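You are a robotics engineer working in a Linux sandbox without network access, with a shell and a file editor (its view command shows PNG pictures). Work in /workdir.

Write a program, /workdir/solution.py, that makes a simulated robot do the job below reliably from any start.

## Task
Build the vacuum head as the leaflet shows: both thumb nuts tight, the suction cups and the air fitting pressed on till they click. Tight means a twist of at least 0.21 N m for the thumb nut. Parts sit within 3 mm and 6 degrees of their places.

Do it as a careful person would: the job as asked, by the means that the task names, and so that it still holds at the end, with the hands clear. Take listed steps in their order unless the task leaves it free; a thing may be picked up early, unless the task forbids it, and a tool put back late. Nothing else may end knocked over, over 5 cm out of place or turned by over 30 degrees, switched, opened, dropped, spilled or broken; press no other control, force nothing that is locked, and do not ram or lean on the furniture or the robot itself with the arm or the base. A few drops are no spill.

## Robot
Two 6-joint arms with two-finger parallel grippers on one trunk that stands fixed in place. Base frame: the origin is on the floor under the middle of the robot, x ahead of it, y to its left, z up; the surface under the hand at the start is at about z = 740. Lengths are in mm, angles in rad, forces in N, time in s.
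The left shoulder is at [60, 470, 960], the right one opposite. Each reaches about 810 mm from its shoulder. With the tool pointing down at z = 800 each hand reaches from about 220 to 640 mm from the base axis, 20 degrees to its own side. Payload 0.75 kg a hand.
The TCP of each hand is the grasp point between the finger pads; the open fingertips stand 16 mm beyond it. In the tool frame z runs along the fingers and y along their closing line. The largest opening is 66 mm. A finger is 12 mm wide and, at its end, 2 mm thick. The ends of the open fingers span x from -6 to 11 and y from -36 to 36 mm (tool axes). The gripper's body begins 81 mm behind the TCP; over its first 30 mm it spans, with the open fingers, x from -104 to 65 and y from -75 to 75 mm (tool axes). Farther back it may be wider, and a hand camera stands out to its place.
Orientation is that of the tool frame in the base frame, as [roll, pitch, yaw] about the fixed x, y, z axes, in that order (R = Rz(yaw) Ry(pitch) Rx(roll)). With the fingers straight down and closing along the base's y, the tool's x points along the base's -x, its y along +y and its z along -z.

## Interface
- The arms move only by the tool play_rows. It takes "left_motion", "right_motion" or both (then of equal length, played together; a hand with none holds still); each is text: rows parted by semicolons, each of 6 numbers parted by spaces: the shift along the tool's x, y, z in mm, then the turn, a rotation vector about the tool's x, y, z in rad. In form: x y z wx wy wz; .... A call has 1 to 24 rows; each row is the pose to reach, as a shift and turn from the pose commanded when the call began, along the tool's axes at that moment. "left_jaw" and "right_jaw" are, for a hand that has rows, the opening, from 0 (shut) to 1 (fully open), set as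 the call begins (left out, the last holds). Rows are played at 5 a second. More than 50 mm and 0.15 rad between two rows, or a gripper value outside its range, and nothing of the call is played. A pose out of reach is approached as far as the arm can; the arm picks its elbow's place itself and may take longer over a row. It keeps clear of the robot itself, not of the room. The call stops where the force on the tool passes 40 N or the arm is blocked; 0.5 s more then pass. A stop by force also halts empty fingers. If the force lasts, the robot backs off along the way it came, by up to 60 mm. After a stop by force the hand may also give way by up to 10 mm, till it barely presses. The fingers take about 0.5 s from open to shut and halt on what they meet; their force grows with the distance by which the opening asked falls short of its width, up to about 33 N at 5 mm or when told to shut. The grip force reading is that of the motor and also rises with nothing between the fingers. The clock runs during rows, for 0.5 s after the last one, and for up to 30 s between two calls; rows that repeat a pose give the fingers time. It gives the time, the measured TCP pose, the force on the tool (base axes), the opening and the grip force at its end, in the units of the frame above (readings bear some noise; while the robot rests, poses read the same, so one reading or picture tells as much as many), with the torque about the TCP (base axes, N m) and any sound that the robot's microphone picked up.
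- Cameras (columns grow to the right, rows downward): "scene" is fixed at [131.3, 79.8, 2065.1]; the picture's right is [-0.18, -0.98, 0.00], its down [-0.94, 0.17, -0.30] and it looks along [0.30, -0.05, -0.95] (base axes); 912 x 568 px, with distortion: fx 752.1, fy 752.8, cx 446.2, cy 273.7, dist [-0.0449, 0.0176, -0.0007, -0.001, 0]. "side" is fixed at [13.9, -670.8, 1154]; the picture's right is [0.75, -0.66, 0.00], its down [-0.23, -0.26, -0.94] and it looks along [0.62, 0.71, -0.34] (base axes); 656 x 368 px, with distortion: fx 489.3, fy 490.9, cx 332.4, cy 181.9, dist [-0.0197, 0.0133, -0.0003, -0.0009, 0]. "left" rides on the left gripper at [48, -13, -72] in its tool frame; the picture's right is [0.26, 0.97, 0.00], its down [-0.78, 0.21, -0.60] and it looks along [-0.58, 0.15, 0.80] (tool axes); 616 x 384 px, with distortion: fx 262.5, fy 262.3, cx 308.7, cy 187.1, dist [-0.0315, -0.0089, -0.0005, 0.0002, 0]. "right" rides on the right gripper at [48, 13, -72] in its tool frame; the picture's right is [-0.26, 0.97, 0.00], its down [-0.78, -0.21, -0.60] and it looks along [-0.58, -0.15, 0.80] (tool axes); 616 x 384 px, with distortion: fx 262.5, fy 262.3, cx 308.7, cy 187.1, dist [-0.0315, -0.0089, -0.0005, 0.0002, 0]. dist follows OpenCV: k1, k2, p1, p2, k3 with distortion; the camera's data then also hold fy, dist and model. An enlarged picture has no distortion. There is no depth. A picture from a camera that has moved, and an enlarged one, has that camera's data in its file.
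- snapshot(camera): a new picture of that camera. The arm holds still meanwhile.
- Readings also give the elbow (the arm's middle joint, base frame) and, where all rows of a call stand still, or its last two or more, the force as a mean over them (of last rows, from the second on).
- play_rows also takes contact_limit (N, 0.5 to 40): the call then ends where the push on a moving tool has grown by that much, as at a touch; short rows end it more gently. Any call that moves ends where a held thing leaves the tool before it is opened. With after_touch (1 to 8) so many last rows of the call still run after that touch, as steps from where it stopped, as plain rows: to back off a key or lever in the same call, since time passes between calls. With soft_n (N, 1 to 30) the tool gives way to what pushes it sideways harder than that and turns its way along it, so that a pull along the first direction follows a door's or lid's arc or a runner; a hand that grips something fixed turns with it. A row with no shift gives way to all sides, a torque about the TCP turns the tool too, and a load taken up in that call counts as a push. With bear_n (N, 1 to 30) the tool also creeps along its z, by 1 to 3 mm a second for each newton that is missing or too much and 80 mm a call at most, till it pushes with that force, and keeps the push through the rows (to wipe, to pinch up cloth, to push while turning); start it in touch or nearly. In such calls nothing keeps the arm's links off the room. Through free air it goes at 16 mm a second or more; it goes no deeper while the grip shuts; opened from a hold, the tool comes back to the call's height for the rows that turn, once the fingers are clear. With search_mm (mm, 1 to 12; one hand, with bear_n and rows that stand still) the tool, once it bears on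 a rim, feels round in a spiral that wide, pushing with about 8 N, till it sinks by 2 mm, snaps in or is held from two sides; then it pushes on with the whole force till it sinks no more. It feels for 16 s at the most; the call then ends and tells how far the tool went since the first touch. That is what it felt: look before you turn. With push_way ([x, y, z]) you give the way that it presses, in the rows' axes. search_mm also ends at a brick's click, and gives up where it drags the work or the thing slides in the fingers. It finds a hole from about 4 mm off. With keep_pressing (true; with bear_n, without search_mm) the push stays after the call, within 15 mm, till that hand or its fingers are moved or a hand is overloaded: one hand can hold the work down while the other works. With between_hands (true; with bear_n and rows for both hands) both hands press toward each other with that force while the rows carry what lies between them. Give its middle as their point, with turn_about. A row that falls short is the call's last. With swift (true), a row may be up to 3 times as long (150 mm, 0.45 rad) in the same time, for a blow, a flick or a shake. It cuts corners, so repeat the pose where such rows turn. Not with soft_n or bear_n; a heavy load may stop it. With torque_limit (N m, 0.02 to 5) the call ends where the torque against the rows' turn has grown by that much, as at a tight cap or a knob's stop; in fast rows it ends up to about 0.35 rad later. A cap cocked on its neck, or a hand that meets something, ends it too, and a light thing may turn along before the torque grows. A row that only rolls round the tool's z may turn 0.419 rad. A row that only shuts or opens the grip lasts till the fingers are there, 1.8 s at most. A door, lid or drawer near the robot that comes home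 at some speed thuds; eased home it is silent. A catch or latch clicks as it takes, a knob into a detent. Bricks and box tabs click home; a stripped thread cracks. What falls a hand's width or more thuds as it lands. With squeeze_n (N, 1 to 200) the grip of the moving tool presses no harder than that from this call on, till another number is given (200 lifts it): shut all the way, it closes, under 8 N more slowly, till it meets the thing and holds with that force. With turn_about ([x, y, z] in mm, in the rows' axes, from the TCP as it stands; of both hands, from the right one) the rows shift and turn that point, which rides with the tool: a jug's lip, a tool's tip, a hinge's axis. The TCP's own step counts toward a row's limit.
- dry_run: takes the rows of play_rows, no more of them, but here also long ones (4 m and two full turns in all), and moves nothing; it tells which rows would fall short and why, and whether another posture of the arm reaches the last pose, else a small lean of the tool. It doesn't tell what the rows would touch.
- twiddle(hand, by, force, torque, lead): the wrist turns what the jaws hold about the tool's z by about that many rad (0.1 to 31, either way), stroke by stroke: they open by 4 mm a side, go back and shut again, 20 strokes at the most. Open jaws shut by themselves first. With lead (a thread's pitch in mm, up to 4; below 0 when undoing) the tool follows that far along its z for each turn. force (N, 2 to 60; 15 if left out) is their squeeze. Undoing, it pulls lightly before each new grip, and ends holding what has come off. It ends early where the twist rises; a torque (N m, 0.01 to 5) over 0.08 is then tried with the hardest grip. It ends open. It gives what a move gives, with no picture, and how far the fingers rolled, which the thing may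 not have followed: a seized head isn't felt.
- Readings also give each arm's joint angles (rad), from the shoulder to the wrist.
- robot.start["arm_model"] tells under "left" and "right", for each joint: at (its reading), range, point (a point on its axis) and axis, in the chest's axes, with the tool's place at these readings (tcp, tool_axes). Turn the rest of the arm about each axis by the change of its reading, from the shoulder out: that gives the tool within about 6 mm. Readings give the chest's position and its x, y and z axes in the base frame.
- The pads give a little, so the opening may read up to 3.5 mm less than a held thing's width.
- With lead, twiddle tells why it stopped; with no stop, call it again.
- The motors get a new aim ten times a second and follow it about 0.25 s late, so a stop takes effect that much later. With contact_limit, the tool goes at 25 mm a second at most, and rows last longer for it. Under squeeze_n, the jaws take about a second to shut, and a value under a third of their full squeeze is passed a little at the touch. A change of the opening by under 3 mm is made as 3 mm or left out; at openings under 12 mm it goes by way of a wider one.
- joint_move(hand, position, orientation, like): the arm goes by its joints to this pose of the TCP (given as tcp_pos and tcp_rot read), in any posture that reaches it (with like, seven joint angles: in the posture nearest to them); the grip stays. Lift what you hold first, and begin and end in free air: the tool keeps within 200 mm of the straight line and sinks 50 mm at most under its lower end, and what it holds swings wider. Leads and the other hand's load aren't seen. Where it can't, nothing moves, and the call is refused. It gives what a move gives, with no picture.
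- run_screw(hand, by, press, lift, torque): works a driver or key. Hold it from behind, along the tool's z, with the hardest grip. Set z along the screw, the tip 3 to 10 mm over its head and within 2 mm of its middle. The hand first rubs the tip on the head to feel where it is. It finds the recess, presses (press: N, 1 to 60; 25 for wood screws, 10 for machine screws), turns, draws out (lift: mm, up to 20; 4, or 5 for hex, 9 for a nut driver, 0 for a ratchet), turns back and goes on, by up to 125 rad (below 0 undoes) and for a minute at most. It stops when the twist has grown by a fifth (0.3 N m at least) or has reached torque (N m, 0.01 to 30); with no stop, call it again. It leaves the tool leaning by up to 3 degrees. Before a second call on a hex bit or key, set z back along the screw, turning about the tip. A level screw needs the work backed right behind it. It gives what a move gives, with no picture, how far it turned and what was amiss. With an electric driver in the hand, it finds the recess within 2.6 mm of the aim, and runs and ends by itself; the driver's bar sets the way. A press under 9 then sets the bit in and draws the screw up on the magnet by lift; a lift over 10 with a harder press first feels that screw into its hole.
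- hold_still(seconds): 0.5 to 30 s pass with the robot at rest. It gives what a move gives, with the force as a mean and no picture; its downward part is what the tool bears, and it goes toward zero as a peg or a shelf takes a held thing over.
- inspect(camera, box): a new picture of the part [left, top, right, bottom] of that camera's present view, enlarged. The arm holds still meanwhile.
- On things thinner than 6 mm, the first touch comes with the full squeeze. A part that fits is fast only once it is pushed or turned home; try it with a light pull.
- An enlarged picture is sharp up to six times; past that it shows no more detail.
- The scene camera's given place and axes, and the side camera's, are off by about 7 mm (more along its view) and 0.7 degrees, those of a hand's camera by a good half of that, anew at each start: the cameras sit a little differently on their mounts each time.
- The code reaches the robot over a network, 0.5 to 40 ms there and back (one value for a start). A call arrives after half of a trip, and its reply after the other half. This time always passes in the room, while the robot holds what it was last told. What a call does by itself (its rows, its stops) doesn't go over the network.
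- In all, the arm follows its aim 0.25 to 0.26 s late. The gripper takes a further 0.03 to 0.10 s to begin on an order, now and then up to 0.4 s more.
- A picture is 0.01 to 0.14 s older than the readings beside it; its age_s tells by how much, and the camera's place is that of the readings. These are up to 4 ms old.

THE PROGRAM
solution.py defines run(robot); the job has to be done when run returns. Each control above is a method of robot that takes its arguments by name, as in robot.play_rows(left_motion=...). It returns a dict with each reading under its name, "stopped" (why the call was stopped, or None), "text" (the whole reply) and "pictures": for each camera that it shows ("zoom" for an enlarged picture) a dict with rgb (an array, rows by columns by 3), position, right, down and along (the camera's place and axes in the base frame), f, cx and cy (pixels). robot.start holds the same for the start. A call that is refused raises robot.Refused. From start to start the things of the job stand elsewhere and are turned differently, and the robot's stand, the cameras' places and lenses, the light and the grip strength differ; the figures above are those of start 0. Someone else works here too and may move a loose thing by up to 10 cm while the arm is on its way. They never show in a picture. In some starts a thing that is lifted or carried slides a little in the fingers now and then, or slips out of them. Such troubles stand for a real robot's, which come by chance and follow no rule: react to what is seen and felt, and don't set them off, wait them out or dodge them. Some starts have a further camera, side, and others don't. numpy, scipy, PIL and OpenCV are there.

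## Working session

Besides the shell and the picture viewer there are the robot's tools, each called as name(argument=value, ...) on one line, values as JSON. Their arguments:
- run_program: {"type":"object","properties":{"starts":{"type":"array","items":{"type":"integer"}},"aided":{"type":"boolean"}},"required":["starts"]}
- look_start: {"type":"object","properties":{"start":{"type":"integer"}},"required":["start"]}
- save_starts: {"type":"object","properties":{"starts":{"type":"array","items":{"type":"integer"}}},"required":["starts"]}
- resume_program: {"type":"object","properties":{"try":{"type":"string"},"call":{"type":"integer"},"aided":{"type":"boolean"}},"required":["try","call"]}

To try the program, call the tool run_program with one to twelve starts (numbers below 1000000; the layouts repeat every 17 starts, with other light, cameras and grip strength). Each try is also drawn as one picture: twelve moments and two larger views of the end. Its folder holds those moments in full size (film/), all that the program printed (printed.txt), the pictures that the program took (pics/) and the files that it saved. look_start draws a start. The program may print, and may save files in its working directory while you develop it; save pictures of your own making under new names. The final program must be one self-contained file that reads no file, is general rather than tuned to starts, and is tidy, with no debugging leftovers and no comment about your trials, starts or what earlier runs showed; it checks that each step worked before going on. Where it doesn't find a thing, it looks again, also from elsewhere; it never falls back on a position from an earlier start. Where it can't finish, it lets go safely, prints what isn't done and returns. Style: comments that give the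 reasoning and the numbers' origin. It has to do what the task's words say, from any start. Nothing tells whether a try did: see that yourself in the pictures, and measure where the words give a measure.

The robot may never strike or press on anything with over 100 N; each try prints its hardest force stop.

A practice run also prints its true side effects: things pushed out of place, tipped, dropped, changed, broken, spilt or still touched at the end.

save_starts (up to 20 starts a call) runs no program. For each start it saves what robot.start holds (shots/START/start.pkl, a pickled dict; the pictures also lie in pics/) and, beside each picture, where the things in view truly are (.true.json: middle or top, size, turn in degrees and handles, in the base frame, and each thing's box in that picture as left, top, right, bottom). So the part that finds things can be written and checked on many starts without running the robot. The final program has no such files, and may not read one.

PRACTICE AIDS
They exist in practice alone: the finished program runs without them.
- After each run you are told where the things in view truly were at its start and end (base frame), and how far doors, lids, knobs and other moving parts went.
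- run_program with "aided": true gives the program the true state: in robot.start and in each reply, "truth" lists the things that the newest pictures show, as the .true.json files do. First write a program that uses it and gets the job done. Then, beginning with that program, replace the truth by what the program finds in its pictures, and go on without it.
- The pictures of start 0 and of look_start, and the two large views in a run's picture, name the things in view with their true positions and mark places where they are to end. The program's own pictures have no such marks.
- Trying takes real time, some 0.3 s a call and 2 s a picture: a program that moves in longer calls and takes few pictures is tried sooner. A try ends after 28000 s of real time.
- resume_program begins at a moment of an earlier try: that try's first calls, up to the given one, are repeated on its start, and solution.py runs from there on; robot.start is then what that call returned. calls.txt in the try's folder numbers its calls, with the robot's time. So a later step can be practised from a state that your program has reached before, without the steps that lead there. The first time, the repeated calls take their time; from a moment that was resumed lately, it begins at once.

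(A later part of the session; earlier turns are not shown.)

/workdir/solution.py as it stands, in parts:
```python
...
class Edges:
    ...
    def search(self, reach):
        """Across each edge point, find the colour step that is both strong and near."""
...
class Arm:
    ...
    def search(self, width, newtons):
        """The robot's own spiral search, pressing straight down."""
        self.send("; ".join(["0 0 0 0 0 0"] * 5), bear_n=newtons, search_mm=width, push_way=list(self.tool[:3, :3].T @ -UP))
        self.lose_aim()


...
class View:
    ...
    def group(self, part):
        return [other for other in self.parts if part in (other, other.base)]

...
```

View /workdir/m1.png

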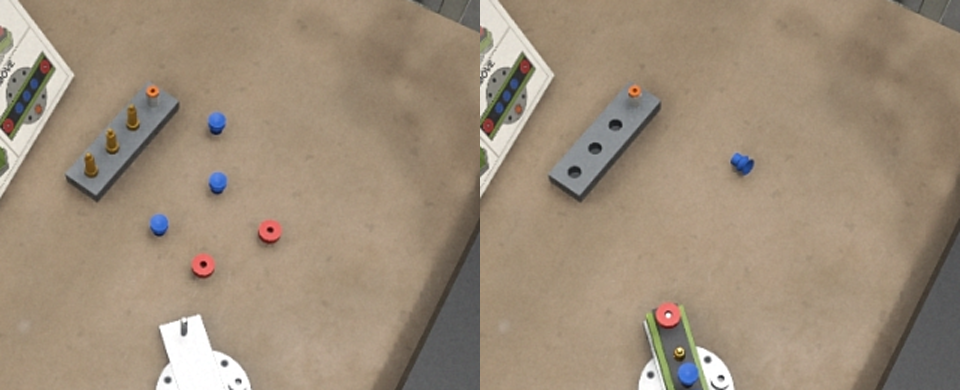

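run_program(starts=[210,211,212,213,214,215,216])

```text
start 210: the program ran to its end; ended at 1154 s after 1046 calls; force stops 0; side effects: none; picture: runs/039_start210/film.png
truly, at the start (base frame, mm): flange plate middle [535.0, -4.0, 769.0], turned -92.0 degrees; guide block middle [464.0, 208.0, 752.0], turned -54.0 degrees; keeper plate middle [627.0, 276.0, 745.0], turned -88.0 degrees; brass plunger middle [576.0, -158.0, 773.0], turned -86.0 degrees; brass plunger middle [579.0, -200.0, 773.0], turned -86.0 degrees; brass plunger middle [582.0, -241.0, 773.0], turned -86.0 degrees; suction cup middle [432.0, -217.0, 751.0], turned -98.0 degrees; suction cup middle [467.0, -281.0, 751.0], turned -60.0 degrees; suction cup middle [586.0, -344.0, 751.0], turned -77.0 degrees; thumb nut middle [366.0, -94.0, 748.0], turned -74.0 degrees; thumb nut middle [349.0, -181.0, 748.0], turned -63.0 degrees; air fitting middle [585.0, -283.0, 766.0], turned -86.0 degrees; plunger holder middle [581.0, -220.0, 750.0], turned -86.0 degrees
truly, at the end (base frame, mm): flange plate middle [352.0, -9.0, 769.0], turned -27.0 degrees; guide block middle [353.0, -9.0, 764.0], turned -27.0 degrees; keeper plate middle [353.0, -10.0, 781.0], turned -27.0 degrees; brass plunger middle [381.0, -24.0, 781.0], turned -26.0 degrees; brass plunger middle [352.0, -10.0, 781.0], turned -99.0 degrees; brass plunger middle [324.0, 6.0, 781.0], turned -109.0 degrees; suction cup middle [381.0, -24.0, 814.0], turned 15.0 degrees; suction cup middle [352.0, -10.0, 814.0], turned 50.0 degrees; suction cup middle [324.0, 6.0, 814.0], turned -22.0 degrees; thumb nut middle [422.0, -45.0, 794.0], turned -109.0 degrees; thumb nut middle [283.0, 26.0, 794.0],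 turned 5.0 degrees; air fitting middle [334.0, -46.0, 772.0], turned -47.0 degrees

start 211: the program ran to its end; ended at 1167 s after 1011 calls; force stops 0; side effects: none; picture: runs/039_start211/film.png
truly, at the start (base frame, mm): flange plate middle [484.0, 28.0, 769.0], turned -65.0 degrees; guide block middle [474.0, 267.0, 752.0], turned -74.0 degrees; keeper plate middle [558.0, 309.0, 745.0], turned -88.0 degrees; brass plunger middle [577.0, -203.0, 773.0], turned -79.0 degrees; brass plunger middle [585.0, -244.0, 773.0], turned -79.0 degrees; brass plunger middle [594.0, -285.0, 773.0], turned -79.0 degrees; suction cup middle [423.0, -200.0, 751.0], turned -109.0 degrees; suction cup middle [467.0, -205.0, 751.0], turned -114.0 degrees; suction cup middle [448.0, -334.0, 751.0], turned -118.0 degrees; thumb nut middle [449.0, -151.0, 748.0], turned -78.0 degrees; thumb nut middle [551.0, -135.0, 748.0], turned -111.0 degrees; air fitting middle [602.0, -327.0, 766.0], turned -79.0 degrees; plunger holder middle [590.0, -265.0, 750.0], turned -79.0 degrees; leaflet middle [752.0, 102.0, 873.0], turned -95.0 degrees
truly, at the end (base frame, mm): flange plate middle [351.0, -33.0, 769.0], turned -39.0 degrees; guide block middle [351.0, -33.0, 764.0], turned -39.0 degrees; keeper plate middle [351.0, -33.0, 781.0], turned -39.0 degrees; brass plunger middle [376.0, -53.0, 781.0], turned -39.0 degrees; brass plunger middle [351.0, -33.0, 781.0], turned -95.0 degrees; brass plunger middle [326.0, -13.0, 781.0], turned -106.0 degrees; suction cup middle [376.0, -53.0, 814.0], turned 1.0 degrees; suction cup middle [351.0, -33.0, 814.0], turned -15.0 degrees; suction cup middle [326.0, -13.0, 814.0], turned -81.0 degrees; thumb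 nut middle [290.0, 15.0, 794.0], turned -108.0 degrees; thumb nut middle [411.0, -82.0, 794.0], turned -123.0 degrees; air fitting middle [325.0, -65.0, 772.0], turned -35.0 degrees

start 212: the program ran to its end; ended at 1192 s after 1014 calls; force stops 0; side effects: none; picture: runs/039_start212/film.png
truly, at the start (base frame, mm): flange plate middle [524.0, 21.0, 769.0], turned -79.0 degrees; guide block middle [436.0, 268.0, 752.0], turned -107.0 degrees; keeper plate middle [572.0, 271.0, 745.0], turned -115.0 degrees; brass plunger middle [628.0, -198.0, 773.0], turned -86.0 degrees; brass plunger middle [630.0, -240.0, 773.0], turned -86.0 degrees; brass plunger middle [633.0, -282.0, 773.0], turned -86.0 degrees; suction cup middle [506.0, -157.0, 751.0], turned -121.0 degrees; suction cup middle [465.0, -246.0, 751.0], turned -83.0 degrees; suction cup middle [507.0, -240.0, 751.0], turned -69.0 degrees; thumb nut middle [562.0, -170.0, 748.0], turned -124.0 degrees; thumb nut middle [338.0, -207.0, 748.0], turned -124.0 degrees; air fitting middle [636.0, -324.0, 766.0], turned -86.0 degrees; plunger holder middle [632.0, -261.0, 750.0], turned -86.0 degrees
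truly, at the end (base frame, mm): flange plate middle [363.0, -27.0, 769.0], turned -42.0 degrees; guide block middle [363.0, -26.0, 764.0], turned 138.0 degrees; keeper plate middle [363.0, -27.0, 781.0], turned 137.0 degrees; brass plunger middle [387.0, -48.0, 781.0], turned -39.0 degrees; brass plunger middle [363.0, -26.0, 781.0], turned -113.0 degrees; brass plunger middle [339.0, -5.0, 781.0], turned -121.0 degrees; suction cup middle [387.0, -48.0, 814.0], turned -25.0 degrees; suction cup middle [363.0, -26.0, 814.0], turned 5.0 degrees; suction cup middle [339.0, -5.0, 814.0], turned -41.0 degrees; thumb nut middle [306.0, 26.0, 794.0], turned -127.0 degrees; thumb nut middle [421.0, -79.0, 794.0], turned -173.0 degrees; air fitting middle [336.0, -57.0, 772.0], turned -44.0 degrees
Trying again: the keeper is not where it was

start 213: the program ran to its end; ended at 1178 s after 1020 calls; force stops 0; side effects: none; picture: runs/039_start213/film.png
truly, at the start (base frame, mm): flange plate middle [544.0, -6.0, 769.0], turned -112.0 degrees; guide block middle [455.0, 308.0, 752.0], turned -94.0 degrees; keeper plate middle [556.0, 297.0, 745.0], turned -98.0 degrees; brass plunger middle [604.0, -205.0, 773.0], turned -75.0 degrees; brass plunger middle [615.0, -246.0, 773.0], turned -75.0 degrees; brass plunger middle [626.0, -286.0, 773.0], turned -75.0 degrees; suction cup middle [457.0, -214.0, 751.0], turned -108.0 degrees; suction cup middle [484.0, -259.0, 751.0], turned -101.0 degrees; suction cup middle [516.0, -354.0, 751.0], turned -90.0 degrees; thumb nut middle [382.0, -100.0, 748.0], turned -109.0 degrees; thumb nut middle [408.0, -268.0, 748.0], turned -115.0 degrees; air fitting middle [637.0, -327.0, 766.0], turned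 -75.0 degrees; plunger holder middle [621.0, -266.0, 750.0], turned -75.0 degrees
truly, at the end (base frame, mm): flange plate middle [344.0, -12.0, 769.0], turned -16.0 degrees; guide block middle [344.0, -11.0, 764.0], turned 164.0 degrees; keeper plate middle [344.0, -12.0, 781.0], turned 164.0 degrees; brass plunger middle [375.0, -21.0, 781.0], turned -26.0 degrees; brass plunger middle [344.0, -12.0, 781.0], turned -80.0 degrees; brass plunger middle [313.0, -2.0, 781.0], turned -76.0 degrees; suction cup middle [313.0, -2.0, 814.0], turned -67.0 degrees; suction cup middle [344.0, -12.0, 814.0], turned 37.0 degrees; suction cup middle [375.0, -21.0, 814.0], turned 61.0 degrees; thumb nut middle [419.0, -34.0, 794.0], turned -126.0 degrees; thumb nut middle [269.0, 10.0, 794.0], turned -116.0 degrees; air fitting middle [332.0, -51.0, 772.0], turned -25.0 degrees
Trying again: the block slipped out of the fingers

start 214: the program ran to its end; ended at 1088 s after 939 calls; force stops 0; side effects: none; picture: runs/039_start214/film.png
truly, at the start (base frame, mm): flange plate middle [526.0, 13.0, 769.0], turned -123.0 degrees; guide block middle [400.0, 287.0, 752.0], turned -84.0 degrees; keeper plate middle [654.0, 251.0, 745.0], turned -110.0 degrees; brass plunger middle [574.0, -245.0, 773.0], turned -77.0 degrees; brass plunger middle [583.0, -286.0, 773.0], turned -77.0 degrees; brass plunger middle [593.0, -327.0, 773.0], turned -77.0 degrees; suction cup middle [415.0, -213.0, 751.0], turned -76.0 degrees; suction cup middle [477.0, -233.0, 751.0], turned -118.0 degrees; suction cup middle [513.0, -303.0, 751.0], turned -86.0 degrees; thumb nut middle [576.0, -168.0, 748.0], turned -70.0 degrees; thumb nut middle [388.0, -260.0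, 748.0], turned -94.0 degrees; air fitting middle [602.0, -368.0, 766.0], turned -77.0 degrees; plunger holder middle [588.0, -307.0, 750.0], turned -77.0 degrees
truly, at the end (base frame, mm): flange plate middle [363.0, -39.0, 769.0], turned -48.0 degrees; guide block middle [363.0, -39.0, 764.0], turned -48.0 degrees; keeper plate middle [363.0, -39.0, 781.0], turned 132.0 degrees; brass plunger middle [385.0, -63.0, 781.0], turned -54.0 degrees; brass plunger middle [363.0, -39.0, 781.0], turned -107.0 degrees; brass plunger middle [342.0, -15.0, 781.0], turned -104.0 degrees; suction cup middle [385.0, -63.0, 814.0], turned 20.0 degrees; suction cup middle [363.0, -39.0, 814.0], turned -16.0 degrees; suction cup middle [342.0, -15.0, 814.0], turned -81.0 degrees; thumb nut middle [311.0, 19.0, 794.0], turned -79.0 degrees; thumb nut middle [415.0, -97.0, 794.0], turned -106.0 degrees; air fitting middle [332.0, -66.0, 772.0], turned -33.0 degrees

start 215: the program ran to its end; ended at 1151 s after 1043 calls; force stops 0; side effects: none; picture: runs/039_start215/film.png
truly, at the start (base frame, mm): flange plate middle [525.0, 27.0, 769.0], turned -64.0 degrees; guide block middle [393.0, 284.0, 752.0], turned -106.0 degrees; keeper plate middle [563.0, 282.0, 745.0], turned -89.0 degrees; brass plunger middle [586.0, -168.0, 773.0], turned -75.0 degrees; brass plunger middle [597.0, -209.0, 773.0], turned -75.0 degrees; brass plunger middle [608.0, -249.0, 773.0], turned -75.0 degrees; suction cup middle [452.0, -158.0, 751.0], turned -127.0 degrees; suction cup middle [501.0, -178.0, 751.0], turned -68.0 degrees; suction cup middle [457.0, -345.0, 751.0], turned -106.0 degrees; thumb nut middle [358.0, -158.0, 748.0], turned -65.0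 degrees; thumb nut middle [407.0, -279.0, 748.0], turned -92.0 degrees; air fitting middle [618.0, -290.0, 766.0], turned -75.0 degrees; plunger holder middle [602.0, -229.0, 750.0], turned -75.0 degrees
truly, at the end (base frame, mm): flange plate middle [360.0, -19.0, 769.0], turned -38.0 degrees; guide block middle [360.0, -19.0, 764.0], turned 142.0 degrees; keeper plate middle [360.0, -19.0, 781.0], turned -38.0 degrees; brass plunger middle [385.0, -39.0, 781.0], turned -37.0 degrees; brass plunger middle [360.0, -19.0, 781.0], turned -109.0 degrees; brass plunger middle [335.0, 1.0, 781.0], turned -104.0 degrees; suction cup middle [385.0, -39.0, 814.0], turned -19.0 degrees; suction cup middle [335.0, 1.0, 814.0], turned -29.0 degrees; suction cup middle [360.0, -19.0, 814.0], turned 23.0 degrees; thumb nut middle [421.0, -68.0, 794.0], turned -87.0 degrees; thumb nut middle [299.0, 29.0, 794.0], turned -154.0 degrees; air fitting middle [334.0, -51.0, 772.0], turned -35.0 degrees

start 216: the program ran to its end; ended at 1121 s after 969 calls; force stops 0; side effects: none; picture: runs/039_start216/film.png
truly, at the start (base frame, mm): flange plate middle [492.0, 12.0, 769.0], turned -79.0 degrees; guide block middle [464.0, 246.0, 752.0], turned -80.0 degrees; keeper plate middle [570.0, 230.0, 745.0], turned -77.0 degrees; brass plunger middle [582.0, -197.0, 773.0], turned -91.0 degrees; brass plunger middle [581.0, -239.0, 773.0], turned -91.0 degrees; brass plunger middle [581.0, -281.0, 773.0], turned -91.0 degrees; suction cup middle [494.0, -149.0, 751.0], turned -114.0 degrees; suction cup middle [408.0, -255.0, 751.0], turned -90.0 degrees; suction cup middle [420.0, -331.0, 751.0], turned -116.0 degrees; thumb nut middle [564.0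, -140.0, 748.0], turned -103.0 degrees; thumb nut middle [409.0, -158.0, 748.0], turned -65.0 degrees; air fitting middle [581.0, -323.0, 766.0], turned -91.0 degrees; plunger holder middle [581.0, -260.0, 750.0], turned -91.0 degrees
truly, at the end (base frame, mm): flange plate middle [358.0, -29.0, 769.0], turned -36.0 degrees; guide block middle [358.0, -28.0, 764.0], turned -36.0 degrees; keeper plate middle [358.0, -28.0, 781.0], turned -36.0 degrees; brass plunger middle [384.0, -47.0, 781.0], turned -31.0 degrees; brass plunger middle [358.0, -28.0, 781.0], turned -102.0 degrees; brass plunger middle [332.0, -9.0, 781.0], turned -114.0 degrees; suction cup middle [332.0, -9.0, 814.0], turned -91.0 degrees; suction cup middle [384.0, -47.0, 814.0], turned 25.0 degrees; suction cup middle [358.0, -28.0, 814.0], turned -5.0 degrees; thumb nut middle [295.0, 17.0, 794.0], turned -137.0 degrees; thumb nut middle [421.0, -74.0, 794.0], turned -149.0 degrees; air fitting middle [334.0, -62.0, 772.0], turned -48.0 degrees
```

```bash
cd /workdir/runs; python3 - <<'P'
import glob,cv2,numpy as np,re
num=lambda f:int(re.search(r'pics/(\d+)_',f).group(1))
fs=sorted(glob.glob('038_start204/pics/*.png'),key=num); i=[k for k,f in enumerate(fs) if '1173_scene' in f][0]
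def tile(f,t):
    im=cv2.resize(cv2.imread(f),(340,212),interpolation=cv2.INTER_AREA); cv2.putText(im,t,(5,20),0,0.6,(0,0,255),2); return im
ims=[tile(f,f.split('/')[-1][:-4]) for f in fs[i-4:i]]
for s in range(210,217):
    ims.append(tile(max([f for f in glob.glob(f'039_start{s}/pics/*.png') if 'zoom' in f],key=num),str(s)))
ims.append(np.zeros_like(ims[0]))
cv2.imwrite('/workdir/m1.png',np.vstack([np.hstack(ims[i:i+4]) for i in (0,4,8)]))
P
cmp /workdir/solution.py 039_start216/solution.py && echo same; cat 038*/printed.txt 039*/printed.txt
```

```text
same
Trying again: the cup is not where it was
Trying again: the keeper is not where it was
Trying again: the block slipped out of the fingers
```

View /workdir/m1.png

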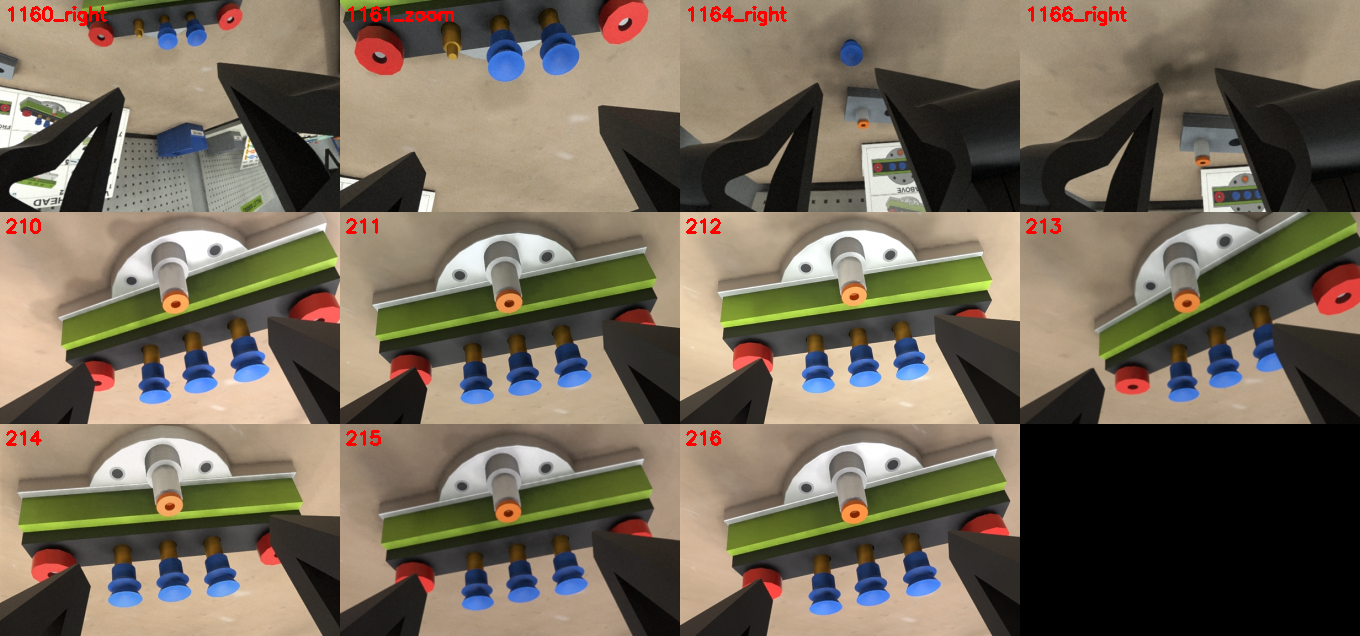

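```bash
cd /workdir && md5sum solution.py bak/solution_038.py && python3 -m py_compile solution.py && echo compiled && grep -nE "open\(|truth|pickle|imwrite|np\.load|np\.save" solution.py | head; wc -l solution.py
```

```text
19d2c4ff1677e21c00178d8a92e7a1f2  solution.py
19d2c4ff1677e21c00178d8a92e7a1f2  bak/solution_038.py
compiled
2061 solution.py
```

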